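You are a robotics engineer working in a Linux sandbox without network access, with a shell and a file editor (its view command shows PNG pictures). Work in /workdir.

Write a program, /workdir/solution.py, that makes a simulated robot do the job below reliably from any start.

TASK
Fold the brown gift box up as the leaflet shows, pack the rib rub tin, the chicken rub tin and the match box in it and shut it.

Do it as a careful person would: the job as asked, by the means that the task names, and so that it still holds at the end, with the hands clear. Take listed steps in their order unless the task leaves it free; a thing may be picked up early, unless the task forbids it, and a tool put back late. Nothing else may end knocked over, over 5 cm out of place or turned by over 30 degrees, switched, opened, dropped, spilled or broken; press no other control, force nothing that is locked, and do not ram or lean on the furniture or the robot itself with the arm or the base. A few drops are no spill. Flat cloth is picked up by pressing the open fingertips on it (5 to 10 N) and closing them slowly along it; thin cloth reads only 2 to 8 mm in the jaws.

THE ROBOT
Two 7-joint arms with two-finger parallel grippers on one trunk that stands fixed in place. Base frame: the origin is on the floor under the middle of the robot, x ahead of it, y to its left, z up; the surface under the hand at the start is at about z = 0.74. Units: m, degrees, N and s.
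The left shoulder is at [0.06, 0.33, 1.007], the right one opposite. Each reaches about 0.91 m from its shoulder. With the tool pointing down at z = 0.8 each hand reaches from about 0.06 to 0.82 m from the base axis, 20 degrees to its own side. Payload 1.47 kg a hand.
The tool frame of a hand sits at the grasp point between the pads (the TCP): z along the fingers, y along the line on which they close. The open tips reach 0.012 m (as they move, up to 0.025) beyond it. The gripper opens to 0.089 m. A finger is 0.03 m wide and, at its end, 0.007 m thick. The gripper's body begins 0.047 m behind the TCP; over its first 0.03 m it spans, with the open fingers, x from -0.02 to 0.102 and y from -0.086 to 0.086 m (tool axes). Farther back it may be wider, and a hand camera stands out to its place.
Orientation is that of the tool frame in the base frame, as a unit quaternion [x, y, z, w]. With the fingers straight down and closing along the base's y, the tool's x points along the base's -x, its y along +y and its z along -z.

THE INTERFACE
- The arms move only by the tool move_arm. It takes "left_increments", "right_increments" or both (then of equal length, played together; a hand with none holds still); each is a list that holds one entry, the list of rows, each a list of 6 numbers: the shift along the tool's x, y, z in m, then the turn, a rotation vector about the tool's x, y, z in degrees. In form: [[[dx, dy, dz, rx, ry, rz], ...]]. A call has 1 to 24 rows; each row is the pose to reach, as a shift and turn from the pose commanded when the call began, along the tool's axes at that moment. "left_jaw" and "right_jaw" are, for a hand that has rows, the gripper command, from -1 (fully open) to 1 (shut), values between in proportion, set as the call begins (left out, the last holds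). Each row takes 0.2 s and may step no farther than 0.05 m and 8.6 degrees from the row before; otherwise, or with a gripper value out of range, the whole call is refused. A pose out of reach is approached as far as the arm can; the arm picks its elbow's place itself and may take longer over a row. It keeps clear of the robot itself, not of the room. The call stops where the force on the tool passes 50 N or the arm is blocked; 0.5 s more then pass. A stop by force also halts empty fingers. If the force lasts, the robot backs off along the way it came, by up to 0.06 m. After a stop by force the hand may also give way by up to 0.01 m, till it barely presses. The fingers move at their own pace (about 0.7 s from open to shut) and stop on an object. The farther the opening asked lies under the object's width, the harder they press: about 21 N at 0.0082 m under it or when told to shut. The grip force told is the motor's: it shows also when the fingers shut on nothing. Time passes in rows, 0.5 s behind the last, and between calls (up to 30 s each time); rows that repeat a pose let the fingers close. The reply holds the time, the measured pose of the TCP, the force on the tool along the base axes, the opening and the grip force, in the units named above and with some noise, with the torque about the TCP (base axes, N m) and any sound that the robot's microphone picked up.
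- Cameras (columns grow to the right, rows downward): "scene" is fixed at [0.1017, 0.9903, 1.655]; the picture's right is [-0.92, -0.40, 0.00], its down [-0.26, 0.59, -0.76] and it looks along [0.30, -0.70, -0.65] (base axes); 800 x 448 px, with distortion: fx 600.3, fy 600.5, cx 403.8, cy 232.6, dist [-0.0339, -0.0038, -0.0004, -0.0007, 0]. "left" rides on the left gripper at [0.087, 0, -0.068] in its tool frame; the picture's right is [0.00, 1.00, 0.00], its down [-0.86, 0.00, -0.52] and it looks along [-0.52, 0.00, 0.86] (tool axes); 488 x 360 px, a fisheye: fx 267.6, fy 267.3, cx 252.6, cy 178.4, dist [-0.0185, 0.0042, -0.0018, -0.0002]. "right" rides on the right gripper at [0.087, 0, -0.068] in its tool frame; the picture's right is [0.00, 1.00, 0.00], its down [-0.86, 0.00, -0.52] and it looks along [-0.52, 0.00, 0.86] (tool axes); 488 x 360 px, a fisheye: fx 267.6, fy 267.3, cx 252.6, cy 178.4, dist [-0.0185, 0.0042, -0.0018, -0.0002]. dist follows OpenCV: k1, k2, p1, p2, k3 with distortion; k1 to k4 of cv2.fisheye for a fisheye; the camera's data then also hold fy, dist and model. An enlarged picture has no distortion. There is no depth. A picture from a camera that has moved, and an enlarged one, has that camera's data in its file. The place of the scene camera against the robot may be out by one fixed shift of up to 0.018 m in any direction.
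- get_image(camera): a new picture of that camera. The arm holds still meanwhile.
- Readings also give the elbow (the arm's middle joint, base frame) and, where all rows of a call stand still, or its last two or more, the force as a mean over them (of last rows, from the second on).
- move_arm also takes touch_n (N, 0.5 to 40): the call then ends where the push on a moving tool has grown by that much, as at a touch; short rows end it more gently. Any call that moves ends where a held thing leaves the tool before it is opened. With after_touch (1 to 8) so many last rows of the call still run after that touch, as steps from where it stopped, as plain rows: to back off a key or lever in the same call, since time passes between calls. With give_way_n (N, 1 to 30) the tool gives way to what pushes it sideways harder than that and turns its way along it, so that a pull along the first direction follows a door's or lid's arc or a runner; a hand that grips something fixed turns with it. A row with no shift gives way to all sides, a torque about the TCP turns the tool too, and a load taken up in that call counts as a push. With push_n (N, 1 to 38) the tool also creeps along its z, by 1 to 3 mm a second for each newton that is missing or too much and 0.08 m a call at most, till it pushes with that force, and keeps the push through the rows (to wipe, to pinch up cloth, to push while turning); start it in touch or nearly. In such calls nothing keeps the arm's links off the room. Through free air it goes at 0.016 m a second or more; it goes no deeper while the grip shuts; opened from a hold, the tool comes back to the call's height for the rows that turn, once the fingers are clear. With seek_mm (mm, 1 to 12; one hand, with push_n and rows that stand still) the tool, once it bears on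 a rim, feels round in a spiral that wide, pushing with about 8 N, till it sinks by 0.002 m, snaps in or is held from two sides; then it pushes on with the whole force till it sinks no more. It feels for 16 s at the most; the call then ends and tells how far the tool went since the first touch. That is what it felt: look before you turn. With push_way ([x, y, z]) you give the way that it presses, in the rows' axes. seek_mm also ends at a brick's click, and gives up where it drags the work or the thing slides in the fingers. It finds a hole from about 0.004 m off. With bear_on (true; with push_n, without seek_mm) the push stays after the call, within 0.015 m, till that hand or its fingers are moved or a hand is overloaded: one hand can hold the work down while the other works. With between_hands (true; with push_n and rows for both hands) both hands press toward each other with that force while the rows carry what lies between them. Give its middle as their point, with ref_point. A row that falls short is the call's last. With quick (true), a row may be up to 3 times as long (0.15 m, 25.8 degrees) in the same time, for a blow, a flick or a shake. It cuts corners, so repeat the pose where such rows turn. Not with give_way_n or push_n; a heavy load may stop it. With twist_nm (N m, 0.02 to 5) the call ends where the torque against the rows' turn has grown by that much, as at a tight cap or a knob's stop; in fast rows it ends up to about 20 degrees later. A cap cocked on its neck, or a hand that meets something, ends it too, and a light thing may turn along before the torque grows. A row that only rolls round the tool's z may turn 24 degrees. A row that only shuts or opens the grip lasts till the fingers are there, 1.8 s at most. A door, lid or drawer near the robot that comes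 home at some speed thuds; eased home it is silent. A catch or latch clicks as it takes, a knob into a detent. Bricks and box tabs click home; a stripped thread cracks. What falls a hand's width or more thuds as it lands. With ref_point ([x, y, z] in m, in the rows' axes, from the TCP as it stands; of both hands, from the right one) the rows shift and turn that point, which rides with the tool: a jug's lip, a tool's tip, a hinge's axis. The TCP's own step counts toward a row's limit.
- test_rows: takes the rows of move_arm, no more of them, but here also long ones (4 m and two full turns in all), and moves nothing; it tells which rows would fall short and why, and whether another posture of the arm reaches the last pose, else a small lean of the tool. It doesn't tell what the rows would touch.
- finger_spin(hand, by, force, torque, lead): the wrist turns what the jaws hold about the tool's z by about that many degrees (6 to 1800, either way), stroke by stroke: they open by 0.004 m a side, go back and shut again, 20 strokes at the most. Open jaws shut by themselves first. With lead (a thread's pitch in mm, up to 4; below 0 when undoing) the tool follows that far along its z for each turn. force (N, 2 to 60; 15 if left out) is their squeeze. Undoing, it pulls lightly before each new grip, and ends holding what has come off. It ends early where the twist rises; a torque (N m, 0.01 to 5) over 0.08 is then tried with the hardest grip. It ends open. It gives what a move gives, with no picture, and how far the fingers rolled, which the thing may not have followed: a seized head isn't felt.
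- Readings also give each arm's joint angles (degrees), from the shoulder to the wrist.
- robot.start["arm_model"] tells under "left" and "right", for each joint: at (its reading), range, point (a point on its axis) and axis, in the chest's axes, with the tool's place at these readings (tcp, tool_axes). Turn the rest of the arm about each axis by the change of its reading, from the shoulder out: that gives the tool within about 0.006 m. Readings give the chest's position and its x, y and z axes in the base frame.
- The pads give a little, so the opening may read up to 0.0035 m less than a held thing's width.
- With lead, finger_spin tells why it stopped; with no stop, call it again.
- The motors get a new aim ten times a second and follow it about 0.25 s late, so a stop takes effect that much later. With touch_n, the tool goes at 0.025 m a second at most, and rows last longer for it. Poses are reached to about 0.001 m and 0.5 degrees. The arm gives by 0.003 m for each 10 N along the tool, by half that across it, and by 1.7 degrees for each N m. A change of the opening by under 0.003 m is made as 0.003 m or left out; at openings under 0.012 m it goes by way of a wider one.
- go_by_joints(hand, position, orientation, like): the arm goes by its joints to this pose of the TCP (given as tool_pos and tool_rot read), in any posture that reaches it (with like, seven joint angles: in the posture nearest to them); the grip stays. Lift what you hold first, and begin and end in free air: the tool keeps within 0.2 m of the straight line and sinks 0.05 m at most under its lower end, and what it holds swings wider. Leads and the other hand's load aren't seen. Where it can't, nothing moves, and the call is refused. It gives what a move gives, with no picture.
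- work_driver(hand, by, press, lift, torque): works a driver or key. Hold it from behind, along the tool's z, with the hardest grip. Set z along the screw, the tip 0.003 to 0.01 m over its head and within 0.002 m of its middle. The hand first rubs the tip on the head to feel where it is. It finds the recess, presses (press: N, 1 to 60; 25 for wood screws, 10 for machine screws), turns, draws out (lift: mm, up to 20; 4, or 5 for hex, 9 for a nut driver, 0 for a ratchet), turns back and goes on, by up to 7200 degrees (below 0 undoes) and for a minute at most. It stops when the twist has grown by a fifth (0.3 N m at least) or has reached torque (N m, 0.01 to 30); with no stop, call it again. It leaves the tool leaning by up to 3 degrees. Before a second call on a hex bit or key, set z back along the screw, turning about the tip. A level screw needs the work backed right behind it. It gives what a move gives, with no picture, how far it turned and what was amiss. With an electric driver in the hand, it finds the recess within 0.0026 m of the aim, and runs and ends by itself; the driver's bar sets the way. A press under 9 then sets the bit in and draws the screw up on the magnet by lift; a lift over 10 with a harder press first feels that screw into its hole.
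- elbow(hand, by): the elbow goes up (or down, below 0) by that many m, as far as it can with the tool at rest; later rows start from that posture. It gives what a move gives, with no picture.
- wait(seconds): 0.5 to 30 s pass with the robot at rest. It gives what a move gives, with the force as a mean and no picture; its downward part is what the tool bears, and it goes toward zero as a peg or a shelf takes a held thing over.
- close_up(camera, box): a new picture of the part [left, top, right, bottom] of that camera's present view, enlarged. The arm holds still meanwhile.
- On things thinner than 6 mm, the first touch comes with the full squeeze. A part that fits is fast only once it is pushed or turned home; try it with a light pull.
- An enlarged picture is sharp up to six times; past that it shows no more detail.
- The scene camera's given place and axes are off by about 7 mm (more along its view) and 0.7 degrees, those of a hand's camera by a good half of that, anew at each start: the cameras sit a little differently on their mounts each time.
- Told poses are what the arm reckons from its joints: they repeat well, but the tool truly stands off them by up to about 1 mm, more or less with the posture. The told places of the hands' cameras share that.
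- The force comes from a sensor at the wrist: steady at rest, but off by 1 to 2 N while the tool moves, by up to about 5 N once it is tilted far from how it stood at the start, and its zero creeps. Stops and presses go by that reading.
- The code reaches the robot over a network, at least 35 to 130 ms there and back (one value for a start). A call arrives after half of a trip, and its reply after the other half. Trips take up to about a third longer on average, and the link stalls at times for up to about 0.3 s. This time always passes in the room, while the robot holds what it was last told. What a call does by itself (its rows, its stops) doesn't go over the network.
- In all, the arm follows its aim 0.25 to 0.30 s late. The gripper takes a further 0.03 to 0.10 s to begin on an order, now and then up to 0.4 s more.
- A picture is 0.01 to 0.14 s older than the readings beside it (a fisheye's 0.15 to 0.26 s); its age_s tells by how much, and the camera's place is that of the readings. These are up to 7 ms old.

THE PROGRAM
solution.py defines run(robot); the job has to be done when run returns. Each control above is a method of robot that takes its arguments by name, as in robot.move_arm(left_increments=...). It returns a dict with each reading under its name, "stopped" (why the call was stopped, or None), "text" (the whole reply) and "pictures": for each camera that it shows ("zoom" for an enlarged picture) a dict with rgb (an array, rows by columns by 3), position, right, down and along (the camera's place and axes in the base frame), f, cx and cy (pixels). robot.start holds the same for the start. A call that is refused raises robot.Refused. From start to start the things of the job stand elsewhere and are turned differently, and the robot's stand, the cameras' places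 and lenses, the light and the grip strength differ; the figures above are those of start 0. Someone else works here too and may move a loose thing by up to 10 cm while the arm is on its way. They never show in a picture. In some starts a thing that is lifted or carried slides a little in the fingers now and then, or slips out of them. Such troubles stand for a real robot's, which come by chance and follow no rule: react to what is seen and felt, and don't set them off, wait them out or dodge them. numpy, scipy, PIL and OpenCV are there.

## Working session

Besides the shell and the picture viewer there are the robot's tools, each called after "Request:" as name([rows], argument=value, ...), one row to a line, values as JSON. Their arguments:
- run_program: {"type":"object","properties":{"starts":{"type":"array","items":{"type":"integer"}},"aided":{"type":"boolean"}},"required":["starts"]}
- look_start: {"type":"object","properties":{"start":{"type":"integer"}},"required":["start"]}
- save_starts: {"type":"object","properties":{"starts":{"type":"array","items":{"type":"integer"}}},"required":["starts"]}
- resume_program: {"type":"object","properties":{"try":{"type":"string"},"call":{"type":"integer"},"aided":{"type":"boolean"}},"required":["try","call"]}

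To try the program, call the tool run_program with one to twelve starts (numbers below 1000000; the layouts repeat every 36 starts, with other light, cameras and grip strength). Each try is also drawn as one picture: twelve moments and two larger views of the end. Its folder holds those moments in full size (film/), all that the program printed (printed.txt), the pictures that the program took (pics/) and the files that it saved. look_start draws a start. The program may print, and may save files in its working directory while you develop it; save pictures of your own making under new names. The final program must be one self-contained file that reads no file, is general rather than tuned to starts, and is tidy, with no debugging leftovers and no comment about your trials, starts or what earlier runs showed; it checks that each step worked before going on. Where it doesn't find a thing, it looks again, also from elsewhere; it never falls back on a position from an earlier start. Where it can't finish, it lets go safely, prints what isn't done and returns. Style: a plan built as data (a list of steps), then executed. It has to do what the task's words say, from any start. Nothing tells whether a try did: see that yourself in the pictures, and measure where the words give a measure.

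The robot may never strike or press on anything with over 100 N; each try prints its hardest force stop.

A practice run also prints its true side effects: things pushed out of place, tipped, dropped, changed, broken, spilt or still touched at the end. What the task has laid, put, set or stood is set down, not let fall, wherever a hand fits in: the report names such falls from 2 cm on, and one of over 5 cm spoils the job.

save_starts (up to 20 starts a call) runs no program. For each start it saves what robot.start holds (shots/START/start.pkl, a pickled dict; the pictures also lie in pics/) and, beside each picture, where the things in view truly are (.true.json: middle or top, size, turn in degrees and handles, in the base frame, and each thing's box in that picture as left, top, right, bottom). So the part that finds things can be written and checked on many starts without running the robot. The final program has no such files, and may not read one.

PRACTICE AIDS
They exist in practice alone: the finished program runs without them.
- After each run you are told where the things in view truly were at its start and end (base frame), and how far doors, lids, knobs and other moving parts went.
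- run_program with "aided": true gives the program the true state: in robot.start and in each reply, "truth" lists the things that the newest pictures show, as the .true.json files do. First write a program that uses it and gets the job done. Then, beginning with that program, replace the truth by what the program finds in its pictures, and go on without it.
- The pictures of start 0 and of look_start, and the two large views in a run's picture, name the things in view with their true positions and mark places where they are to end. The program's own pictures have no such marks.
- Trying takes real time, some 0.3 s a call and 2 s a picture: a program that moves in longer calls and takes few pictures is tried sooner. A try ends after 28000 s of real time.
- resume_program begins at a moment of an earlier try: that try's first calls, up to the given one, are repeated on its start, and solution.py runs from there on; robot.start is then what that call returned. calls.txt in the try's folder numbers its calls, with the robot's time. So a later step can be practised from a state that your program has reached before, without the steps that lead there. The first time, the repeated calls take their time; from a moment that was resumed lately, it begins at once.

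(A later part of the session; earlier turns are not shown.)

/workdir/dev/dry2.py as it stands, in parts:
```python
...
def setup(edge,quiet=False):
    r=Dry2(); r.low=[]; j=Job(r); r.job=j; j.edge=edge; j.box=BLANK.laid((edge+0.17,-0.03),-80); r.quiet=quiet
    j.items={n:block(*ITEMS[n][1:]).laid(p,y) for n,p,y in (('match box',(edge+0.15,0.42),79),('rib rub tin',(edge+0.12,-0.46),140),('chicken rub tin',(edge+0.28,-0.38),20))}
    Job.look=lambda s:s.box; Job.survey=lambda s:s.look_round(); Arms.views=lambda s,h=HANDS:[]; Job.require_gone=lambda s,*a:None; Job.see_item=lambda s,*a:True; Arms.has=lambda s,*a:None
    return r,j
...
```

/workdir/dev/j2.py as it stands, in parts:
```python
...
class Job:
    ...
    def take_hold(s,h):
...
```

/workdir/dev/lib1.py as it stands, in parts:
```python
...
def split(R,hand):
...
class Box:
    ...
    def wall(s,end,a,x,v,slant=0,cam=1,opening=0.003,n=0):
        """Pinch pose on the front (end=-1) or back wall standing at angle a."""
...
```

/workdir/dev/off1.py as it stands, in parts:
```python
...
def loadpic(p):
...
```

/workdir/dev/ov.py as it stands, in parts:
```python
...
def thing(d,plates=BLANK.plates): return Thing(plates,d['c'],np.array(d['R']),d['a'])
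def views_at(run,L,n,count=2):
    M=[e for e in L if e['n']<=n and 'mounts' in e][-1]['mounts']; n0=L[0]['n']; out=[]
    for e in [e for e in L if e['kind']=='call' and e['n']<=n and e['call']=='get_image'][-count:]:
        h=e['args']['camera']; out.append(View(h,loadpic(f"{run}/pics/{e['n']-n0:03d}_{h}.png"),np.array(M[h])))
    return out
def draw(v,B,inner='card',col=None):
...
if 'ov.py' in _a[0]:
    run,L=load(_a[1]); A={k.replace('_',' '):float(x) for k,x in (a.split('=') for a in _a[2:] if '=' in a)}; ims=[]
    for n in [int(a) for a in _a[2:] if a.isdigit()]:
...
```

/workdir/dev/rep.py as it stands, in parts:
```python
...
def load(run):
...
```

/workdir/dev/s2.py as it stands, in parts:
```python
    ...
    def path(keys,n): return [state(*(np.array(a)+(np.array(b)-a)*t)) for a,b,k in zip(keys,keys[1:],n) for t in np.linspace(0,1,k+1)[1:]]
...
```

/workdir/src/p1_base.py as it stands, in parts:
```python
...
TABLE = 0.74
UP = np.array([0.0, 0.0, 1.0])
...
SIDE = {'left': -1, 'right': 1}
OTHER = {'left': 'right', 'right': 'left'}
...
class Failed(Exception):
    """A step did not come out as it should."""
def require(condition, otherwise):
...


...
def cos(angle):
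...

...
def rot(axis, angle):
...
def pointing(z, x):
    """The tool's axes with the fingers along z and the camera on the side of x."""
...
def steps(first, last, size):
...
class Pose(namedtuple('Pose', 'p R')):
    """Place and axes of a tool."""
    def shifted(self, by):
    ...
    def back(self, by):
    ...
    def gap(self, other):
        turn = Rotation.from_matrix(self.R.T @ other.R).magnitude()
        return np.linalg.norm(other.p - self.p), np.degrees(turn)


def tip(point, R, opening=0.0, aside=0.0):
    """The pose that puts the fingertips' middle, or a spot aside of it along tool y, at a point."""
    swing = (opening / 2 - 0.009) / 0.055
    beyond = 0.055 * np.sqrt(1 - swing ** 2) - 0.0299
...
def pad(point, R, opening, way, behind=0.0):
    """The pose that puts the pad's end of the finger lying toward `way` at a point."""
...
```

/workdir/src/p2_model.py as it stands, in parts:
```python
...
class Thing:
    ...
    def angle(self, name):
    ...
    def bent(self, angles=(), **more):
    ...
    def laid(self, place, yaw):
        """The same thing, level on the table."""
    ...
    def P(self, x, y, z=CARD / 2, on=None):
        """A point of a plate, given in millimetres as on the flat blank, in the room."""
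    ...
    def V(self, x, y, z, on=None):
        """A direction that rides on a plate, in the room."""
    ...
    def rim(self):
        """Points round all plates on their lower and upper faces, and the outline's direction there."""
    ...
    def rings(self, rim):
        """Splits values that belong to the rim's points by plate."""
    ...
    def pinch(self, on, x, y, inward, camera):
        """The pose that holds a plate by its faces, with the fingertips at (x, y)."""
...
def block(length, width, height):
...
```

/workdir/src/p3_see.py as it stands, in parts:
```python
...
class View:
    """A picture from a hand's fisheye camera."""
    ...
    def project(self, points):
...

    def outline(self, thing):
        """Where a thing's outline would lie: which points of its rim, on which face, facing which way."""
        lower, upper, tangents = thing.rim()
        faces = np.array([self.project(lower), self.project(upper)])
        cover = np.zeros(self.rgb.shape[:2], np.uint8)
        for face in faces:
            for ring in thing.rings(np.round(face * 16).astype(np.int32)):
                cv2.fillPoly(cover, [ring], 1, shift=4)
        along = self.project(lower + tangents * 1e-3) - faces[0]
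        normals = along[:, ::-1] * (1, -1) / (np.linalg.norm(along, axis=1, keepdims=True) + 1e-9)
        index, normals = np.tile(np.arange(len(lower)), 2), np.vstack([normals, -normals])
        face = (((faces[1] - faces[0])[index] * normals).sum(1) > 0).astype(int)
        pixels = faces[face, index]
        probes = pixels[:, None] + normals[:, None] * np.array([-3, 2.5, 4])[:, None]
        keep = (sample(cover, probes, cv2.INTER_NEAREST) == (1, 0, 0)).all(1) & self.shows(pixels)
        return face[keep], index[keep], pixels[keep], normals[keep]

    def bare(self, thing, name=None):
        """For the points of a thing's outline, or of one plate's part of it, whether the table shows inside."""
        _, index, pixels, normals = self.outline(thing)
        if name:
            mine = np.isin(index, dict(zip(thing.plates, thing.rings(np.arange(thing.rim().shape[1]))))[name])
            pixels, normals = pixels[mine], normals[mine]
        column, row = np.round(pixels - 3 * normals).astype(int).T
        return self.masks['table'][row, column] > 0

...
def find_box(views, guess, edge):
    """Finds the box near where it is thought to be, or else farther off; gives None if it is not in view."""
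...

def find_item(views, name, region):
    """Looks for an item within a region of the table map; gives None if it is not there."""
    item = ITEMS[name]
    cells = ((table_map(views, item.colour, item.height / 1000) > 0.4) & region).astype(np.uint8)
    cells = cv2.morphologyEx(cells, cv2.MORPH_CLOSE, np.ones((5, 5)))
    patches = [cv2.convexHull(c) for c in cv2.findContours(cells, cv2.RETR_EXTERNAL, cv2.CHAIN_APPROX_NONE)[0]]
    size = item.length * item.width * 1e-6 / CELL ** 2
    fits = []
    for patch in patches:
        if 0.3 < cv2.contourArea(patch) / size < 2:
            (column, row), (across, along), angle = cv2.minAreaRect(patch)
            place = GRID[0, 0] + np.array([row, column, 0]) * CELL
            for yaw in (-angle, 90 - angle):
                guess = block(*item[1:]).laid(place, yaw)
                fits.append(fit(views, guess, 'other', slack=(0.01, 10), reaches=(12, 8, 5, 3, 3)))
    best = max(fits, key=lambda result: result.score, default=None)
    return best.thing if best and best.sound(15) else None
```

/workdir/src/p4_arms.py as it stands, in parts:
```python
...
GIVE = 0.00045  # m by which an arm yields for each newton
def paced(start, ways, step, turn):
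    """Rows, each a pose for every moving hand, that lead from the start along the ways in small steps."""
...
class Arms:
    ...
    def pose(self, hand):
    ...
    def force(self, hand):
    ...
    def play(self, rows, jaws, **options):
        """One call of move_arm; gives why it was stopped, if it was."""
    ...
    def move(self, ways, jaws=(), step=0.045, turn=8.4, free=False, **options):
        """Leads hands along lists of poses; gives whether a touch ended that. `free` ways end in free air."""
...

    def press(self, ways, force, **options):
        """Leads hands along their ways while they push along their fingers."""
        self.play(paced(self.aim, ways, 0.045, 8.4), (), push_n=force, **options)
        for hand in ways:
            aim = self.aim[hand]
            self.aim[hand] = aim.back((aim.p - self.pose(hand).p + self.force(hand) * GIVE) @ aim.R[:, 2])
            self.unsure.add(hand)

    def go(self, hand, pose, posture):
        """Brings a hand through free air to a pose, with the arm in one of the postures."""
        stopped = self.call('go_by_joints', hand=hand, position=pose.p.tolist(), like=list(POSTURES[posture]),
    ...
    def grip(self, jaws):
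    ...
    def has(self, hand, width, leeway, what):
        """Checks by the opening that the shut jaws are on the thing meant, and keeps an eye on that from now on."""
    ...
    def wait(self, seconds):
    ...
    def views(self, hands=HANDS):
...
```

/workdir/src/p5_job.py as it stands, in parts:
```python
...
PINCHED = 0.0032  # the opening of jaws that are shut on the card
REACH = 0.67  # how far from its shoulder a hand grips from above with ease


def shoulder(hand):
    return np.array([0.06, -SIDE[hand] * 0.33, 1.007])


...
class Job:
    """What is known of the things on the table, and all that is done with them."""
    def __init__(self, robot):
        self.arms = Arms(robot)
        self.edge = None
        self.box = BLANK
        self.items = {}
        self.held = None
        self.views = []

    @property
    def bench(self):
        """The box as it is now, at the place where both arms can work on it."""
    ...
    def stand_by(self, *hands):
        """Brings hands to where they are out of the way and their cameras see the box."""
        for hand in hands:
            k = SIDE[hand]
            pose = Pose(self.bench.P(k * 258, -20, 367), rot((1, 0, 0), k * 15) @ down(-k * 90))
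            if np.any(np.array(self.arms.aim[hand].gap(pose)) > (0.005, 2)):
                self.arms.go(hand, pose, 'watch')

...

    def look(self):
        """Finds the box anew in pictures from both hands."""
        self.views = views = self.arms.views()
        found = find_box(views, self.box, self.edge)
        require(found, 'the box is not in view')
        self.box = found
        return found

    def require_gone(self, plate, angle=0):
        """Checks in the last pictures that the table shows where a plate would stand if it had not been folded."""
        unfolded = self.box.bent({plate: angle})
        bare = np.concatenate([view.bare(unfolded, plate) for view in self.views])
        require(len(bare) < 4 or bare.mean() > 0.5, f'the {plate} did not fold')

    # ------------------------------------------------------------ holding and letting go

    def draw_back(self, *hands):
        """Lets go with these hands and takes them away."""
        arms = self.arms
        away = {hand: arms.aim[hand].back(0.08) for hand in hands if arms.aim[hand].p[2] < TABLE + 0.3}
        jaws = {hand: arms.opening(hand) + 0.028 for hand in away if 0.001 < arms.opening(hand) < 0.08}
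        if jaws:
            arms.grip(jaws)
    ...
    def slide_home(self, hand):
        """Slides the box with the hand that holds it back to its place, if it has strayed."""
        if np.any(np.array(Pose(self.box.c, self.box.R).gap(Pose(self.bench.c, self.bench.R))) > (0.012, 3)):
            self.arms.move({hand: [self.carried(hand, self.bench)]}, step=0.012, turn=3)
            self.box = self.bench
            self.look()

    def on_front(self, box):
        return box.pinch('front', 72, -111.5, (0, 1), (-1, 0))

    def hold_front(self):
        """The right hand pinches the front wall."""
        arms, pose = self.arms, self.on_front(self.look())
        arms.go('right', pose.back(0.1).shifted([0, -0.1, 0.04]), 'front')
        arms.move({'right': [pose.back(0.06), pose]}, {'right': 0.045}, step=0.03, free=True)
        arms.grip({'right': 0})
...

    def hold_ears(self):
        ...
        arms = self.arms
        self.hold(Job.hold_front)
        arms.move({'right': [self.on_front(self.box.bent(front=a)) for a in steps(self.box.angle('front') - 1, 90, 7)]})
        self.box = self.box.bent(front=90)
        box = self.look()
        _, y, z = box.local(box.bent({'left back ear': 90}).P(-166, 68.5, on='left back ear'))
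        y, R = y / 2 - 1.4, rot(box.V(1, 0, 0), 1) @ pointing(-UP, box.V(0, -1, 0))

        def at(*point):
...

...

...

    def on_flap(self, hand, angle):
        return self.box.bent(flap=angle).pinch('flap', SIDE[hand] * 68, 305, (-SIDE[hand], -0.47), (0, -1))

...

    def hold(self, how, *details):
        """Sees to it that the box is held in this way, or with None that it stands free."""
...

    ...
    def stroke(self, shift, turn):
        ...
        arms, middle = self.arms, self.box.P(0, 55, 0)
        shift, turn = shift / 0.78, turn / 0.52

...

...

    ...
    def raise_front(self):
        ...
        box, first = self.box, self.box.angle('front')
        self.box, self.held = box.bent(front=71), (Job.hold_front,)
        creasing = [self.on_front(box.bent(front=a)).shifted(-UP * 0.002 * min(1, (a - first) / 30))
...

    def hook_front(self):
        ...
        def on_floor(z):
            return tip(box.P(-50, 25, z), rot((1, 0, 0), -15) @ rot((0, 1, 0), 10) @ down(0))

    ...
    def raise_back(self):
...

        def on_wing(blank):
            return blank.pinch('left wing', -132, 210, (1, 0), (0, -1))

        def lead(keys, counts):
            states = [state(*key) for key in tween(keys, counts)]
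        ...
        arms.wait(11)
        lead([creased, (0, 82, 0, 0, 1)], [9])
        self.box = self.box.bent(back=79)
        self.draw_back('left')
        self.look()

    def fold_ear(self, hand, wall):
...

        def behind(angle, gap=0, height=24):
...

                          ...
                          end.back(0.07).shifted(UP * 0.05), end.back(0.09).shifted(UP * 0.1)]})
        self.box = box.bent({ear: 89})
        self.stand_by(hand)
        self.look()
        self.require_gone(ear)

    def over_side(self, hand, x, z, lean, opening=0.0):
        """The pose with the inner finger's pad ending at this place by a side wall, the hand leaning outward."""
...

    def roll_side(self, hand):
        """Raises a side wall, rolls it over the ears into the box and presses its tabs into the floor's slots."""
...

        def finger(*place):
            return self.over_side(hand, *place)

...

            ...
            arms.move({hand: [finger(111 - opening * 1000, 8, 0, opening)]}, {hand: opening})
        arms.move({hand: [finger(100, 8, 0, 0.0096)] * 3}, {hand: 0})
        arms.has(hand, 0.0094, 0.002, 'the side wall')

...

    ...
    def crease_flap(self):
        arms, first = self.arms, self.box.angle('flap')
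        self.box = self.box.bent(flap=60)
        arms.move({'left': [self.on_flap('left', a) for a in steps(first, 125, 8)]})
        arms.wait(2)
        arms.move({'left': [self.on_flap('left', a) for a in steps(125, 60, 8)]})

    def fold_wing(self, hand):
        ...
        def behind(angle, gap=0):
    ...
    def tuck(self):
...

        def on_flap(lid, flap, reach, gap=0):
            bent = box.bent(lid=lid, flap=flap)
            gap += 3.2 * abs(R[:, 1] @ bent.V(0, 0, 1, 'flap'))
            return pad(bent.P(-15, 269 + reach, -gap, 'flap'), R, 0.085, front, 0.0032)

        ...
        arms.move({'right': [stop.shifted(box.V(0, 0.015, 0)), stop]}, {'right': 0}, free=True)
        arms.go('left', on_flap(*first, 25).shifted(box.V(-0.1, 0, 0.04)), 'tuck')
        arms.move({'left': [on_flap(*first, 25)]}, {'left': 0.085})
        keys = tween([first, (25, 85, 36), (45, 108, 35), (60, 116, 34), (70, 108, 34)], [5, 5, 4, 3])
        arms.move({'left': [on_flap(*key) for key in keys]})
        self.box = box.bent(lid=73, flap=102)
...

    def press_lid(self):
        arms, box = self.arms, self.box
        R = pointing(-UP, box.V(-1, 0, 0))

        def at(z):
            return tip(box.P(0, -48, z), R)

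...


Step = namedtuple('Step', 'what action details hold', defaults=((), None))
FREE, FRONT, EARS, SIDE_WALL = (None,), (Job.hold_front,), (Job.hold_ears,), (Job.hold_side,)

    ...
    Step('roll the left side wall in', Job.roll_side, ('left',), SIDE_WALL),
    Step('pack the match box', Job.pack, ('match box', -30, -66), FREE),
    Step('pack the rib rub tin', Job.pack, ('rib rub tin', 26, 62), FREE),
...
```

```bash
cd /workdir; python3 - <<'E'
p='dev/ov.py'; s=open(p).read()
a=s.index("    for e in [e for e in L if e['kind']=='call' and e['n']<=n"); b=s.index("    return out")
s=s[:a]+'''    calls=[e for e in L if e['kind']=='call' and e['call']=='get_image']; files=sorted(glob.glob(run+'/pics/*t.png'),key=lambda f:int(f.split('/')[-1].split('_')[0]))[-len(calls):]
    for e,f in [(e,f) for e,f in zip(calls,files) if e['n']<=n][-count:]:
        h=e['args']['camera']; assert h in f.split('/')[-1]; out.append(View(h,loadpic(f),np.array(M[h])))
'''+s[b:]
s=s.replace("    run,L=load(_a[1]);","    import os; os.path.exists('/tmp/a.png') and os.remove('/tmp/a.png')\n    run,L=load(_a[1]);")
open(p,'w').write(s)
E
python3 dev/ov.py 034 127 151 right_front_ear=0
```

```text
(no output)
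```

View /tmp/a.png

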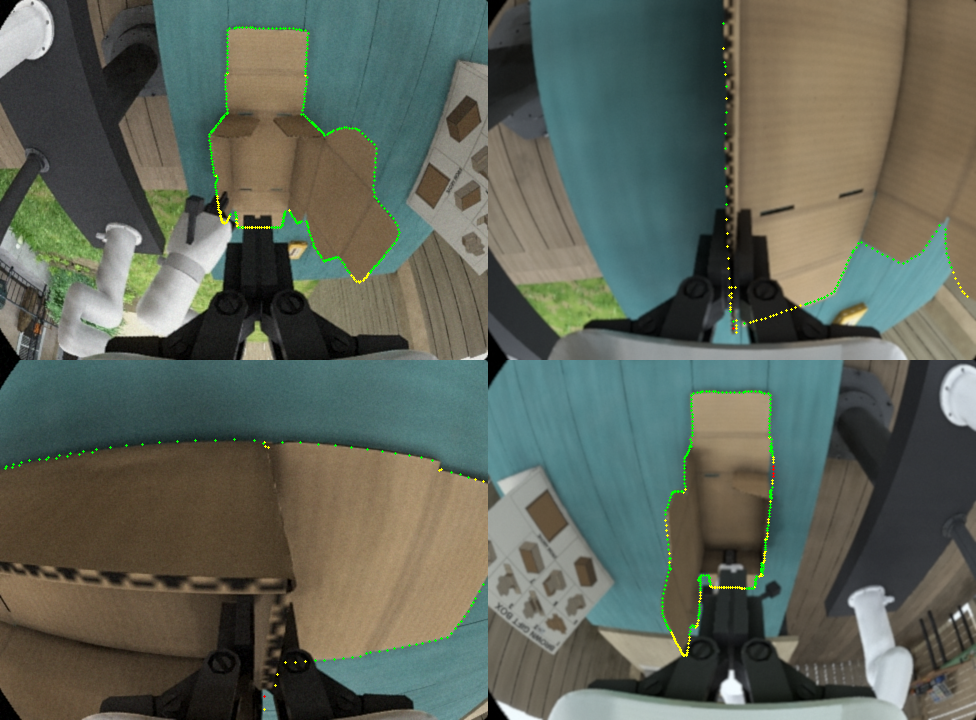

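```bash
cd /workdir; python3 dev/rep.py 034 2 4 -v | cut -c1-150 | sed -n '26,60p'
```

```text
  #76 look 386/0 at [429, 79] -90 err [0, -1] 0.1  | 
  #77 100s hook_front:889 l e=[0, -1, 0] 0.3 F=[0, 0, 0] o=0.0  | [429, 80, 742] -90.0 
  #78 102s hook_front:890 l e=[1, -2, -5] 0.7 F=[-6, 6, 20] o=0.0  | [430, 79, 741] -90.0 
  #79 104s hook_front:891 r e=[-1, 0, 1] 0.2 F=[0, 0, 0] o=0.0  | [430, 79, 741] -90.0 
  #80 106s hook_front:892 r e=[0, 0, 1] 0.2 F=[0, 0, 0] o=58.0  | [430, 79, 741] -90.0 
  #81 110s hook_front:893 r e=[-1, -1, -1] 0.4 F=[-2, -2, -3] o=58.8  | [433, 77, 749] -89.0 fw=15 bw=6
  #82 111s hook_front:894 r e=[2, 3, 2] 1.4 F=[5, 5, -2] o=4.0  | [433, 73, 742] -88.0 fw=53 bw=1
  #83 112s draw_back:716 l e=[0, -2, -5] 0.3 F=[0, 0, 0] o=0.0 q=[0, 2, 4, 127, 18, 61, -8]  | [432, 69, 742] -89.0 
  #84 115s stand_by:666 l e=[0, 0, 0] 0.2 F=[0, -1, 0] o=0.0  | [432, 69, 742] -89.0 
  #85 121s raise_front:873 r e=[0, 0, 3] 0.5 F=[1, 0, 6] o=2.9  | [432, 65, 742] -90.0 fw=70
  #86 123s raise_front:874 r e=[0, -1, 3] 0.5 F=[0, 0, 0] o=20.0  | [430, 65, 742] -90.0 
  #89 look 323/1 at [431, 63] -90 err [1, -2] 0.1  | 
  #90 125s raise_front:875 r e=[0, 0, 0] 0.1 F=[0, 0, 0] o=20.0  | [430, 65, 742] -90.0 
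  #91 126s raise_front:876 r e=[0, 0, 0] 0.1 F=[0, 0, 0] o=2.9  | [431, 65, 742] -90.0 
## 3 raise the back wall t=126 n=91
  #92 128s raise_back:919 r e=[0, 0, 1] 0.4 F=[0, 0, 0] o=2.9  | [440, 66, 795] -90.0 fw=66
  #93 130s raise_back:921 l e=[0, 0, 0] 0.4 F=[-1, -1, 0] o=0.0  | [440, 65, 795] -90.0 
  #94 132s raise_back:922 l e=[0, 0, 0] 0.1 F=[-2, -1, 0] o=50.4  | [440, 65, 795] -90.0 
  #95 134s raise_back:923 l e=[0, 0, 0] 0.1 F=[-1, -1, 0] o=2.9  | [440, 64, 800] -90.0 fw=70
  #96 138s raise_back:925 l e=[2, 3, 1] 0.7 F=[2, 1, 1] o=3.2 r e=[-2, 0, 0] 0.7 F=[-5, -1, 2] o=3.2  | [491, 2, 743] -89.0 fw=73 l=8
  #97 141s raise_back:926 l e=[1, 0, 4] 1.5 F=[1, 0, 8] o=3.2 r e=[-1, -1, 0] 0.3 F=[-3, -2, 2] o=2.9  | [494, 1, 742] -90.0 fw=57 l=-4
  #99 155s raise_back:928 l e=[0, 0, 0] 0.4 F=[-2, -2, 0] o=2.9 r e=[0, 0, 0] 0.3 F=[0, 0, 0] o=2.9  | [495, 2, 742] -90.0 fw=70 l=0
  #100 156s draw_back:714 l e=[0, 0, 0] 0.2 F=[-1, -2, 0] o=30.8  | [495, 2, 742] -90.0 
  #101 157s draw_back:716 l e=[0, -1, 0] 0.2 F=[-1, -2, 0] o=30.8  | [495, 1, 742] -90.0 bw=77
  #102 159s stand_by:666 l e=[-1, 1, 0] 0.2 F=[0, -1, -1] o=30.8  | [494, 1, 742] -90.0 
  #105 look 264/2 at [495, 0] -90 err [1, -1] 0.2  | 
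## 4 fold the left back ear in t=160 n=105
```

```bash
cd /workdir; python3 - <<'E'
p='/workdir/src/p3_see.py'; s=open(p).read()
a=s.index('    def outline(self'); b=s.index('        along = self.project(lower + tangents')
s=s[:a]+'''    def cover(self, thing):
        """The pixels that a thing would cover."""
        cover = np.zeros(self.rgb.shape[:2], np.uint8)
        for face in self.project(thing.rim()[:2]):
            for ring in thing.rings(np.round(face * 16).astype(np.int32)):
                cv2.fillPoly(cover, [ring], 1, shift=4)
        return cover

    def outline(self, thing):
        """Where a thing's outline would lie: which points of its rim, on which face, facing which way."""
        lower, upper, tangents = thing.rim()
        faces, cover = np.array([self.project(lower), self.project(upper)]), self.cover(thing)
'''+s[b:]
a=s.index('    def bare(self'); b=s.index('        column, row = np.round(pixels - 3')
s=s[:a]+'''    def bare(self, thing):
        """For the points of a thing's outline, whether the table shows inside."""
        _, _, pixels, normals = self.outline(thing)
'''+s[b:]
s=s.replace('''def find_item(''','''def left_behind(views, before, after, edge):
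    """Whether card rather than table shows where the box was before a fold and is not after it."""
    table = block(470, 1100, 1).laid((edge + 0.245, 0), 0)
    card = bare = 0
    for view in views:
        freed = view.cover(before) & view.cover(table) & ~cv2.dilate(view.cover(after), np.ones((3, 3)))
        card, bare = card + (view.masks['card'] & freed).sum(), bare + (view.masks['table'] & freed).sum()
    return card > bare + 10


def find_item(''')
open(p,'w').write(s)

p='/workdir/src/p4_arms.py'; s=open(p).read()
a=s.index('    def press('); b=s.index('    def go(')
s=s[:a]+'''    def press(self, ways, force, **options):
        """Leads hands along their ways while they push: one hand straight down, two along their fingers."""
        way = np.array([0, 0, 1.0]) if len(ways) > 1 else self.aim[next(iter(ways))].R.T @ -UP
        self.play(paced(self.aim, ways, 0.045, 8.4), (), push_n=force, push_way=way.tolist(), **options)
        for hand in ways:
            aim, along = self.aim[hand], self.aim[hand].R @ way
            self.aim[hand] = aim.shifted(along * ((self.pose(hand).p - aim.p - self.force(hand) * GIVE) @ along))
            self.unsure.add(hand)

'''+s[b:]
open(p,'w').write(s)

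p='/workdir/src/p5_job.py'; s=open(p).read()
a=s.index('    def look(self)'); b=s.index('    # ------------------------------------------------------------ holding')
s=s[:a]+'''    def look(self):
        """Finds the box anew in pictures from both hands, unless nothing has moved since the last ones."""
        if self.looked is not self.arms.reply:
            self.views = self.arms.views()
            found = find_box(self.views, self.box, self.edge)
            require(found, 'the box is not in view')
            self.box, self.looked = found, self.arms.reply
        return self.box

    def confirm_fold(self, plate, angle):
        """Checks by looking that a plate has left the place where it stood unfolded."""
        self.box = self.box.bent({plate: angle})
        folded = self.look()
        if left_behind(self.views, folded.bent({plate: 0}), folded, self.edge):
            self.box = folded.bent({plate: 0})
            raise Failed(f'the {plate} did not fold')

'''+s[b:]
s=s.replace("        self.views = []\n","        self.views, self.looked = [], None\n")
a=s.index('    def on_front(self'); b=s.index('    def on_flap(self')
s=s[:a]+'''    def take_hold(self, hand, pose, posture, what):
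        """A hand comes from outside and above, and pinches the card; the other one then lets go."""
        arms = self.arms
        arms.go(hand, pose.back(0.11).shifted([0, -SIDE[hand] * 0.1 * abs(pose.R[2, 2]), 0.04]), posture)
        arms.move({hand: [pose.back(0.06), pose]}, {hand: 0.045}, step=0.03, free=True)
        arms.grip({hand: 0})
        arms.has(hand, PINCHED, 0.0012, what)
        self.draw_back(OTHER[hand])

    def hold_front(self, hand):
        self.take_hold(hand, on_front(self.look(), hand), 'front', 'the front wall')
        self.slide_home(hand)

    def hold_wing(self):
        self.take_hold('left', on_wing(self.look()), 'lid', "the lid's wing")

    def hold_flap(self, hand):
        self.take_hold(hand, on_flap(self.look(), hand), 'flap', 'the tuck flap')

    def hold_ears(self):
        """The right hand pinches both right ears and presses them on the floor, which keeps both walls upright."""
        arms = self.arms
        self.hold(Job.hold_front, 'left')
        box = self.look()
        lean = min(box.angle('back'), 86)
        arms.move({'left': [on_front(box.bent(front=lean), 'left')]}, step=0.01)
        R = rot(box.V(1, 0, 0), 1) @ pointing(-UP, box.V(0, -1, 0))

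        def on_ears(angle, above=0):
            return tip(box.P(104.8, 0, 5.5 + 62 * cos(angle) + above), R, PINCHED)

        arms.go('right', on_ears(lean, 150).shifted(box.V(0.01, -0.01, 0)), 'ears')
        arms.move({'right': [on_ears(lean, 70), on_ears(lean)]}, {'right': 0.055}, step=0.03, free=True)
        arms.grip({'right': 0})
        arms.has('right', PINCHED, 0.0012, 'the ears')
        angles = steps(lean, 90, 3)
        arms.move({'right': list(map(on_ears, angles)), 'left': [on_front(box.bent(front=a), 'left') for a in angles]})
        short = np.clip(arms.pose('right').p[2] - on_ears(90).p[2], 0, 0.005)
        arms.move({'right': [on_ears(90, -short * 1000)] * 2 + [on_ears(90, 1)] * 2})
        self.box = box.bent({plate: 90 for plate in ('front', 'back', 'right front ear', 'right back ear')})
        self.draw_back('left')
        box = self.look()
        require(min(box.angle('front'), box.angle('back')) > 83, 'the walls did not come upright')

    def hold_side(self, hand):
        """A hand pinches a finished side wall."""
        arms = self.arms
        if arms.aim[hand].p[2] > TABLE + 0.1:
            box = self.look()
            arms.go(hand, over_side(box, hand, 110, 150, 0, 0.04), 'side')
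            arms.move({hand: [over_side(box, hand, 85, 110, 0, 0.04), over_side(box, hand, 85, 40, 0, 0.04)]},
                      {hand: 0.04}, step=0.02, free=True)
        arms.move({hand: [over_side(self.box, hand, 100, 40, 0, WALL)] * 3}, {hand: 0})
        arms.has(hand, WALL, 0.002, 'the side wall')
        self.draw_back(OTHER[hand])
        self.slide_home(hand)

'''+s[s.index('    def hold(self, how'):]
s=s.replace('''        if np.any(np.array(Pose(self.box.c, self.box.R).gap(Pose(self.bench.c, self.bench.R))) > (0.012, 3)):
''','''        box = self.look()
        if box.angle('back') > 45 and not Pose(box.c, box.R).near(Pose(self.bench.c, self.bench.R), 0.012, 3):
''').replace('''            self.box = self.bench
            self.look()
''','''            self.box = self.bench
''')
s=s.replace("if np.any(np.array(self.arms.aim[hand].gap(pose)) > (0.005, 2)):","if not self.arms.aim[hand].near(pose, 0.005, 2):")
s=s.replace('''def shoulder(hand):''','''def on_front(box, hand='right'):
    return box.pinch('front', SIDE[hand] * 72, -111.5, (0, 1), (-SIDE[hand], 0))


def on_wing(box):
    return box.pinch('left wing', -132, 210, (1, 0), (0, -1))


def on_flap(box, hand):
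    return box.pinch('flap', SIDE[hand] * 68, 305, (-SIDE[hand], -0.47), (0, -1))


def over_side(box, hand, x, z, lean, opening=0.0):
    """The pose with the inner finger's pad ending at this place by a side wall, the hand leaning outward."""
    k = SIDE[hand]
    R = rot(box.V(0, 1, 0), k * lean) @ rot(box.V(1, 0, 0), 3) @ pointing(-UP, box.V(0, 1, 0))
    return pad(box.P(k * x, -42, z + 2.5), R, opening, box.V(-k, 0, 0))


def shoulder(hand):''')
s=s.replace("REACH = 0.67","WALL = 0.0095  # that of jaws shut on a finished side wall\nREACH = 0.67")
a=s.index('    def over_side(self'); b=s.index('    def roll_side(')
s=s[:a]+s[b:]
s=s.replace("self.over_side(hand, *place)","over_side(box, hand, *place)").replace("finger(100, 8, 0, 0.0096)","finger(100, 8, 0, WALL)").replace("arms.has(hand, 0.0094, 0.002","arms.has(hand, WALL, 0.002")
s=s.replace("self.on_front","on_front")
s=s.replace('''        def on_wing(blank):
            return blank.pinch('left wing', -132, 210, (1, 0), (0, -1))

''','')
s=s.replace('''        lead([creased, (0, 82, 0, 0, 1)], [9])
        self.box = self.box.bent(back=79)
        self.draw_back('left')
        self.look()
''','''        lead([creased, upright], [9])
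        self.held = (Job.hold_wing,)
        self.draw_back('right')
''')
s=s.replace('''        self.box = box.bent({ear: 89})
        self.stand_by(hand)
        self.look()
        self.require_gone(ear)
''','''        self.stand_by(hand)
        self.confirm_fold(ear, 89)
''')
s=s.replace("self.hold(Job.hold_front)","self.hold(Job.hold_front, 'right')").replace("box.bent(front=71), (Job.hold_front,)","box.bent(front=71), (Job.hold_front, 'right')")
s=s.replace("box.P(-50, 25, z)","box.P(-50, -5, z)").replace("shift / 0.78, turn / 0.52","shift / (0.62, 0.75, 1), turn / 0.52")
s=s.replace('''        arms, first = self.arms, self.box.angle('flap')
        self.box = self.box.bent(flap=60)
        arms.move({'left': [self.on_flap('left', a) for a in steps(first, 125, 8)]})
        arms.wait(2)
        arms.move({'left': [self.on_flap('left', a) for a in steps(125, 60, 8)]})
''','''        arms, box = self.arms, self.box
        self.box = box.bent(flap=58)
        arms.move({'left': [on_flap(box.bent(flap=a), 'left') for a in steps(box.angle('flap'), 122, 8)]})
        arms.move({'left': [on_flap(box.bent(flap=a), 'left') for a in steps(122, 58, 8)]})
''')
s=s.replace('''        def on_flap(lid, flap, reach, gap=0):''','''        def behind(lid, flap, along, gap=0):''').replace("269 + reach, -gap","269 + along, -gap").replace("on_flap(*first, 25)","behind(*first, 25)").replace("[on_flap(*key) for key in keys]","[behind(*key) for key in keys]")
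a=s.index("FREE, FRONT, EARS"); b=s.index("    Step('pack the match box'")
s=s[:a]+'''FREE, EARS = (None,), (Job.hold_ears,)

PLAN = [
    Step('find the box and the things to pack', Job.survey),
    Step('make room for the folding', Job.make_room),
    Step('raise the front wall', Job.raise_front),
    Step('raise the back wall', Job.raise_back, hold=(Job.hold_front, 'right')),
    Step('fold the right back ear in', Job.fold_ear, ('right', 'back'), (Job.hold_wing,)),
    Step('fold the right front ear in', Job.fold_ear, ('right', 'front'), (Job.hold_front, 'left')),
    Step('fold the left front ear in', Job.fold_ear, ('left', 'front'), EARS),
    Step('fold the left back ear in', Job.fold_ear, ('left', 'back'), EARS),
    Step('roll the left side wall in', Job.roll_side, ('left',), EARS),
    Step('roll the right side wall in', Job.roll_side, ('right',), (Job.hold_side, 'left')),
'''+s[b:]
open(p,'w').write(s)
p='/workdir/src/p1_base.py'; s=open(p).read()
s=s.replace('''np.degrees(turn)

''','''np.degrees(turn)

    def near(self, other, distance, angle):
        return np.less(self.gap(other), (distance, angle)).all()

''')
open(p,'w').write(s)
p='/workdir/dev/dry2.py'; s=open(p).read()
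s=s.replace("Job.require_gone=lambda s,*a:None","globals()['left_behind']=lambda *a:False")
open(p,'w').write(s)
E
cat > dev/f.sh <<'E'
cut -c1-200 | sed -E 's/[lr]:tip.~table=-?[0-9]+//g; s/[lr]:link~(left|right) (front|back) ear=-?[0-9]//g; s/[lr]:block~lid=7//; s/[lr]:link~(left|right) (outer|top|inner)=4//g' | grep -E '!J|=|Error|line'
E
python3 dev/dry2.py 0.32 2 18 -q 2>&1 | sh dev/f.sh; python3 - <<'E'
import sys; sys.argv=['x']
exec(open('/workdir/dev/ov.py').read())
run,L=load('034')
for n,ear in ((108,'left back ear'),(116,'left back ear'),(119,'left front ear'),(127,'left front ear'),(143,'right front ear'),(151,'right front ear'),(151,'right back ear')):
    B=thing([e for e in L if e['n']==n and e['kind']=='look'][0]['box']); V=views_at(run,L,n); table=block(470,1100,1).laid((0.32+0.245,0),0); out=[]
    for v in V:
        fr=v.cover(B.bent({ear:0}))&v.cover(table)&~cv2.dilate(v.cover(B.bent({ear:89})),np.ones((3,3))); out.append((int((v.masks['card']&fr).sum()),int((v.masks['table']&fr).sum())))
    print(n,ear,out)
E
```

```text
   32 hook_front:288 r[35, 16, 28, 143, -85, 36, 49]  r:link~table=3  
   35 hook_front:289 r[31, 8, 29, 144, -74, 33, 35]  r:link~table=3  
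   62 raise_back:319 l[-33, 37, 23, 129, 72, 81, -21] r[28, 4, 12, 148, -87, 21, 32] l:cam~table=6
   78 draw_back:115 r[25, -39, -3, 160, -14, 41, -59] !J4:10 
   96 take_hold:134 front l[31, -35, 2, 156, -13, 43, -49] !J4:14 l:link~left wing=8
   98 take_hold:135 l[23, 4, 13, 147, -42, 18, -14] !J4:14 
  103 fold_ear:339 front ear r[-20, -24, 5, 159, 66, 70, -65] !J4:11 
  105 fold_ear:340 r[-12, 10, 13, 155, 93, 53, -95] !J4:10 
  183 draw_back:115 r[-27, -3, 37, 129, 2, 52, -171] !J7:4 
  189 stand_by:62 watch r[2, -12, -1, 108, 15, 84, 90] l:cam~left wing=-1 l:cam~lid=-0   
  192 roll_side:360 side r[-12, 2, -10, 134, 50, 73, -49] l:cam~left wing=-1 l:cam~lid=-0   
  228 pack:508     l[27, 23, 9, 119, -9, 36, -138] !J7:9 
  250 take:446     r[6, 8, -23, 148, 5, 22, -161] !J7:14 
  251 take:447     r[6, 8, -23, 148, 5, 22, -161] !J7:14  
  255 pack:508     r[37, 23, -1, 118, -3, 36, -142] !J7:9 
  281 pack:508     r[-1, 1, 19, 132, -2, 44, -160] !J7:9 
108 left back ear [(506, 4), (0, 0)]
116 left back ear [(0, 758), (0, 0)]
119 left front ear [(532, 0), (0, 0)]
127 left front ear [(0, 527), (0, 0)]
143 right front ear [(0, 0), (66, 0)]
151 right front ear [(0, 0), (0, 103)]
151 right back ear [(0, 0), (182, 1)]
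```

```bash
cd /workdir && ls && ls dev src && wc -l src/*.py && cat src/p1_base.py src/p2_model.py
```

```text
dev
pics
runs
shots
solution.py
src
start0
dev:
arm.py
build.py
clear.py
d1.py
d2.py
dbg.py
dry.py
dry2.py
e1.py
e10.py
e11.py
e12.py
e13.py
e14.py
e2.py
e3.py
e4.py
e5.py
e6.py
e7.py
e8.py
e9.py
f.sh
geo.py
j1.py
j2.py
j3.py
lib0.py
lib1.py
lib2.py
model.py
mont.py
off1.py
off2.py
ov.py
rect.py
rep.py
s1.py
s2.py
t1.py
t2.py
tops.py

src:
p1_base.py
p2_model.py
p3_see.py
p4_arms.py
p5_job.py
  108 src/p1_base.py
  137 src/p2_model.py
  252 src/p3_see.py
  142 src/p4_arms.py
  634 src/p5_job.py
 1273 total
"""Folds the gift box as its leaflet shows, packs the two tins and the match box in it and shuts it.

The work is the list PLAN at the end of this file. Places in the room are in metres in the robot's
base frame; places on the box are in millimetres in the frame of its floor; angles are in degrees.
"""
from collections import namedtuple
from itertools import product

import cv2
import numpy as np
from scipy.spatial.transform import Rotation

TABLE = 0.74
UP = np.array([0.0, 0.0, 1.0])
HANDS = ('left', 'right')
SIDE = {'left': -1, 'right': 1}
OTHER = {'left': 'right', 'right': 'left'}
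WIDE = 0.0889


class Failed(Exception):
    """A step did not come out as it should."""


def require(condition, otherwise):
    if not condition:
        raise Failed(otherwise)


# ---------------------------------------------------------------- geometry

def sin(angle):
    return np.sin(np.radians(angle))


def cos(angle):
    return np.cos(np.radians(angle))


def wrap(angle, period=360):
    return (angle + period / 2) % period - period / 2


def unit(vector):
    vector = np.asarray(vector, float)
    return vector / np.linalg.norm(vector)


def rot(axis, angle):
    return cv2.Rodrigues(unit(axis) * np.radians(angle))[0]


def pointing(z, x):
    """The tool's axes with the fingers along z and the camera on the side of x."""
    z = unit(z)
    x = unit(x - z * (z @ x))
    return np.column_stack([x, np.cross(z, x), z])


def down(bearing):
    """Fingers straight down, the camera at this bearing from them."""
    return pointing(-UP, np.array([cos(bearing), sin(bearing), 0]))


def steps(first, last, size):
    return np.linspace(first, last, int(np.ceil(abs(last - first) / size)) + 1)[1:]


def tween(keys, counts):
    """Values that lead from key to key, so many of them for each stretch."""
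    keys = np.array(keys, float)
    return [a + (b - a) * i / n for a, b, n in zip(keys, keys[1:], counts) for i in range(1, n + 1)]


class Pose(namedtuple('Pose', 'p R')):
    """Place and axes of a tool."""

    def shifted(self, by):
        return Pose(self.p + np.asarray(by), self.R)

    def back(self, by):
        return self.shifted(-by * self.R[:, 2])

    def at_least(self, height):
        return self.shifted(UP * max(0, TABLE + height - self.p[2]))

    def toward(self, other, share):
        turn = Rotation.from_matrix(self.R.T @ other.R).as_rotvec()
        return Pose(self.p + (other.p - self.p) * share, self.R @ cv2.Rodrigues(turn * share)[0])

    def gap(self, other):
        turn = Rotation.from_matrix(self.R.T @ other.R).magnitude()
        return np.linalg.norm(other.p - self.p), np.degrees(turn)

    def near(self, other, distance, angle):
        return np.less(self.gap(other), (distance, angle)).all()


def tip(point, R, opening=0.0, aside=0.0):
    """The pose that puts the fingertips' middle, or a spot aside of it along tool y, at a point."""
    swing = (opening / 2 - 0.009) / 0.055
    beyond = 0.055 * np.sqrt(1 - swing ** 2) - 0.0299
    return Pose(point - R @ np.array([0, aside, beyond]), R)


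def pad(point, R, opening, way, behind=0.0):
    """The pose that puts the pad's end of the finger lying toward `way` at a point."""
    return tip(point, R, opening, np.sign(R[:, 1] @ way) * (opening / 2 + behind))


# ---------------------------------------------------------------- the things

class Plate:
    """A flat part: its outline, sampled densely, its thickness and the crease that it hangs on."""

    def __init__(self, outline, thickness, parent=None, crease=(0, 0), axis=(1, 0)):
        self.outline = np.array(outline, float) / 1000
        self.thickness = thickness / 1000
        self.parent = parent
        self.crease = np.array([*crease, thickness / 2]) / 1000
        self.axis = np.array([*axis, 0.0])
        points, tangents = [], []
        for a, b in zip(self.outline, np.roll(self.outline, -1, axis=0)):
            count = int(np.linalg.norm(b - a) / 0.007) + 1
            points += [[*(a + (b - a) * (i + 0.5) / count), 0] for i in range(count)]
            tangents += [[*unit(b - a), 0]] * count
        self.points, self.tangents = np.array(points), np.array(tangents)


CARD = 2.8


def gift_box():
    """The blank lying flat: x to the right, y toward the lid, z up, the origin under the floor."""
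    def both(half):
        return half + [(-x, y) for x, y in reversed(half)]

    plates = {
        'floor': Plate(both([(108.2, -66.5), (108.2, 66.5)]), CARD),
        'front': Plate(both([(4, -129.5), (8, -132.5), (11, -139.5), (104.8, -139.5), (104.8, -66.5)]),
                       CARD, 'floor', (0, -66.5), (-1, 0)),
        'back': Plate(both([(104.8, 66.5), (104.8, 139.7)]), CARD, 'floor', (0, 66.5)),
        'lid': Plate(both([(97, 139.7), (97, 269)]), CARD, 'back', (0, 139.7)),
        'flap': Plate(both([(92, 269), (92, 315), (89.3, 325.5), (82, 332.8), (72, 335.5)]), CARD, 'lid', (0, 269)),
    }
    ear = [(104.8, 68.5), (166.8, 68.5), (166.8, 121), (142, 134.3), (104.8, 137.2)]
    sides = {
        'front ear': ('front', [(x, -y) for x, y in ear]),
        'back ear': ('back', ear),
        'outer': ('floor', [(108.2, -67.3), (181.3, -67.3), (181.3, 67.3), (108.2, 67.3)]),
        'top': ('{} outer', [(181.3, -63.7), (188.1, -63.7), (188.1, 63.7), (181.3, 63.7)]),
        'inner': ('{} top', [(188.1, -63.3), (259.2, -60.8), (259.2, -48), (260.7, -46), (260.7, -24), (259.2, -22),
                             (259.2, 22), (260.7, 24), (260.7, 46), (259.2, 48), (259.2, 60.8), (188.1, 63.3)]),
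        'wing': ('lid', [(97, 141), (106, 142.5), (119, 148.7), (131, 158), (143, 171), (158, 193),
                         (160.4, 200), (160.4, 238.7), (97, 262.8)]),
    }
    for (side, k), (name, (parent, outline)) in product(SIDE.items(), sides.items()):
        plates[f'{side} {name}'] = Plate([(k * x, y) for x, y in outline], CARD, parent.format(side),
                                         (k * outline[0][0], 0), (0, -k))
    return plates


class Thing:
    """Plates joined by creases: where the first one lies and how far each crease is bent."""

    def __init__(self, plates, c, R, angles=()):
        self.plates, self.c, self.R, self.angles = plates, np.array(c, float), R, dict(angles)
        self.frames = {}

    @property
    def yaw(self):
        return np.degrees(np.arctan2(self.R[1, 0], self.R[0, 0]))

    def angle(self, name):
        return self.angles.get(name, 0)

    def bent(self, angles=(), **more):
        return Thing(self.plates, self.c, self.R, {**self.angles, **dict(angles), **more})

    def moved(self, by):
        return Thing(self.plates, self.c + by, self.R, self.angles)

    def laid(self, place, yaw):
        """The same thing, level on the table."""
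        return Thing(self.plates, [place[0], place[1], TABLE], rot(UP, yaw), self.angles)

    def swung(self, point, axis, angle):
        turn, pivot = rot(self.V(*axis), angle), self.P(*point)
        return Thing(self.plates, pivot + turn @ (self.c - pivot), turn @ self.R, self.angles)

    def grounded(self):
        return self.moved(UP * (TABLE - self.rim()[0][:, 2].min()))

    def frame(self, name):
        if name is None:
            return self.R, self.c
        if name not in self.frames:
            plate = self.plates[name]
            R, c = self.frame(plate.parent)
            turn = rot(plate.axis, self.angle(name))
            self.frames[name] = R @ turn, c + R @ (plate.crease - turn @ plate.crease)
        return self.frames[name]

    def P(self, x, y, z=CARD / 2, on=None):
        """A point of a plate, given in millimetres as on the flat blank, in the room."""
        R, c = self.frame(on)
        return c + R @ np.array([x, y, z]) / 1000

    def V(self, x, y, z, on=None):
        """A direction that rides on a plate, in the room."""
        return self.frame(on)[0] @ np.array([x, y, z], float)

    def local(self, point):
        return self.R.T @ (point - self.c) * 1000

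    def rim(self):
        """Points round all plates on their lower and upper faces, and the outline's direction there."""
        parts = []
        for name, plate in self.plates.items():
            R, c = self.frame(name)
            lower = plate.points @ R.T + c
            parts.append([lower, lower + R[:, 2] * plate.thickness, plate.tangents @ R.T])
        return np.concatenate(parts, axis=1)

    def rings(self, rim):
        """Splits values that belong to the rim's points by plate."""
        return np.split(rim, np.cumsum([len(plate.points) for plate in self.plates.values()])[:-1])

    def pinch(self, on, x, y, inward, camera):
        """The pose that holds a plate by its faces, with the fingertips at (x, y)."""
        return tip(self.P(x, y, on=on), pointing(self.V(*inward, 0, on), self.V(*camera, 0, on)), 0.003)


def block(length, width, height):
    corners = [(length * i / 2, width * j / 2) for i, j in ((-1, -1), (1, -1), (1, 1), (-1, 1))]
    return Thing({'body': Plate(corners, height, axis=(0, 1))}, [0, 0, TABLE], np.eye(3))


BLANK = Thing(gift_box(), [0, 0, TABLE], np.eye(3))
Item = namedtuple('Item', 'colour length width height')
ITEMS = {
    'rib rub tin': Item('red', 94, 54, 16),
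    'chicken rub tin': Item('yellow', 94, 54, 16),
    'match box': Item('blue', 110, 46, 16),
}
```

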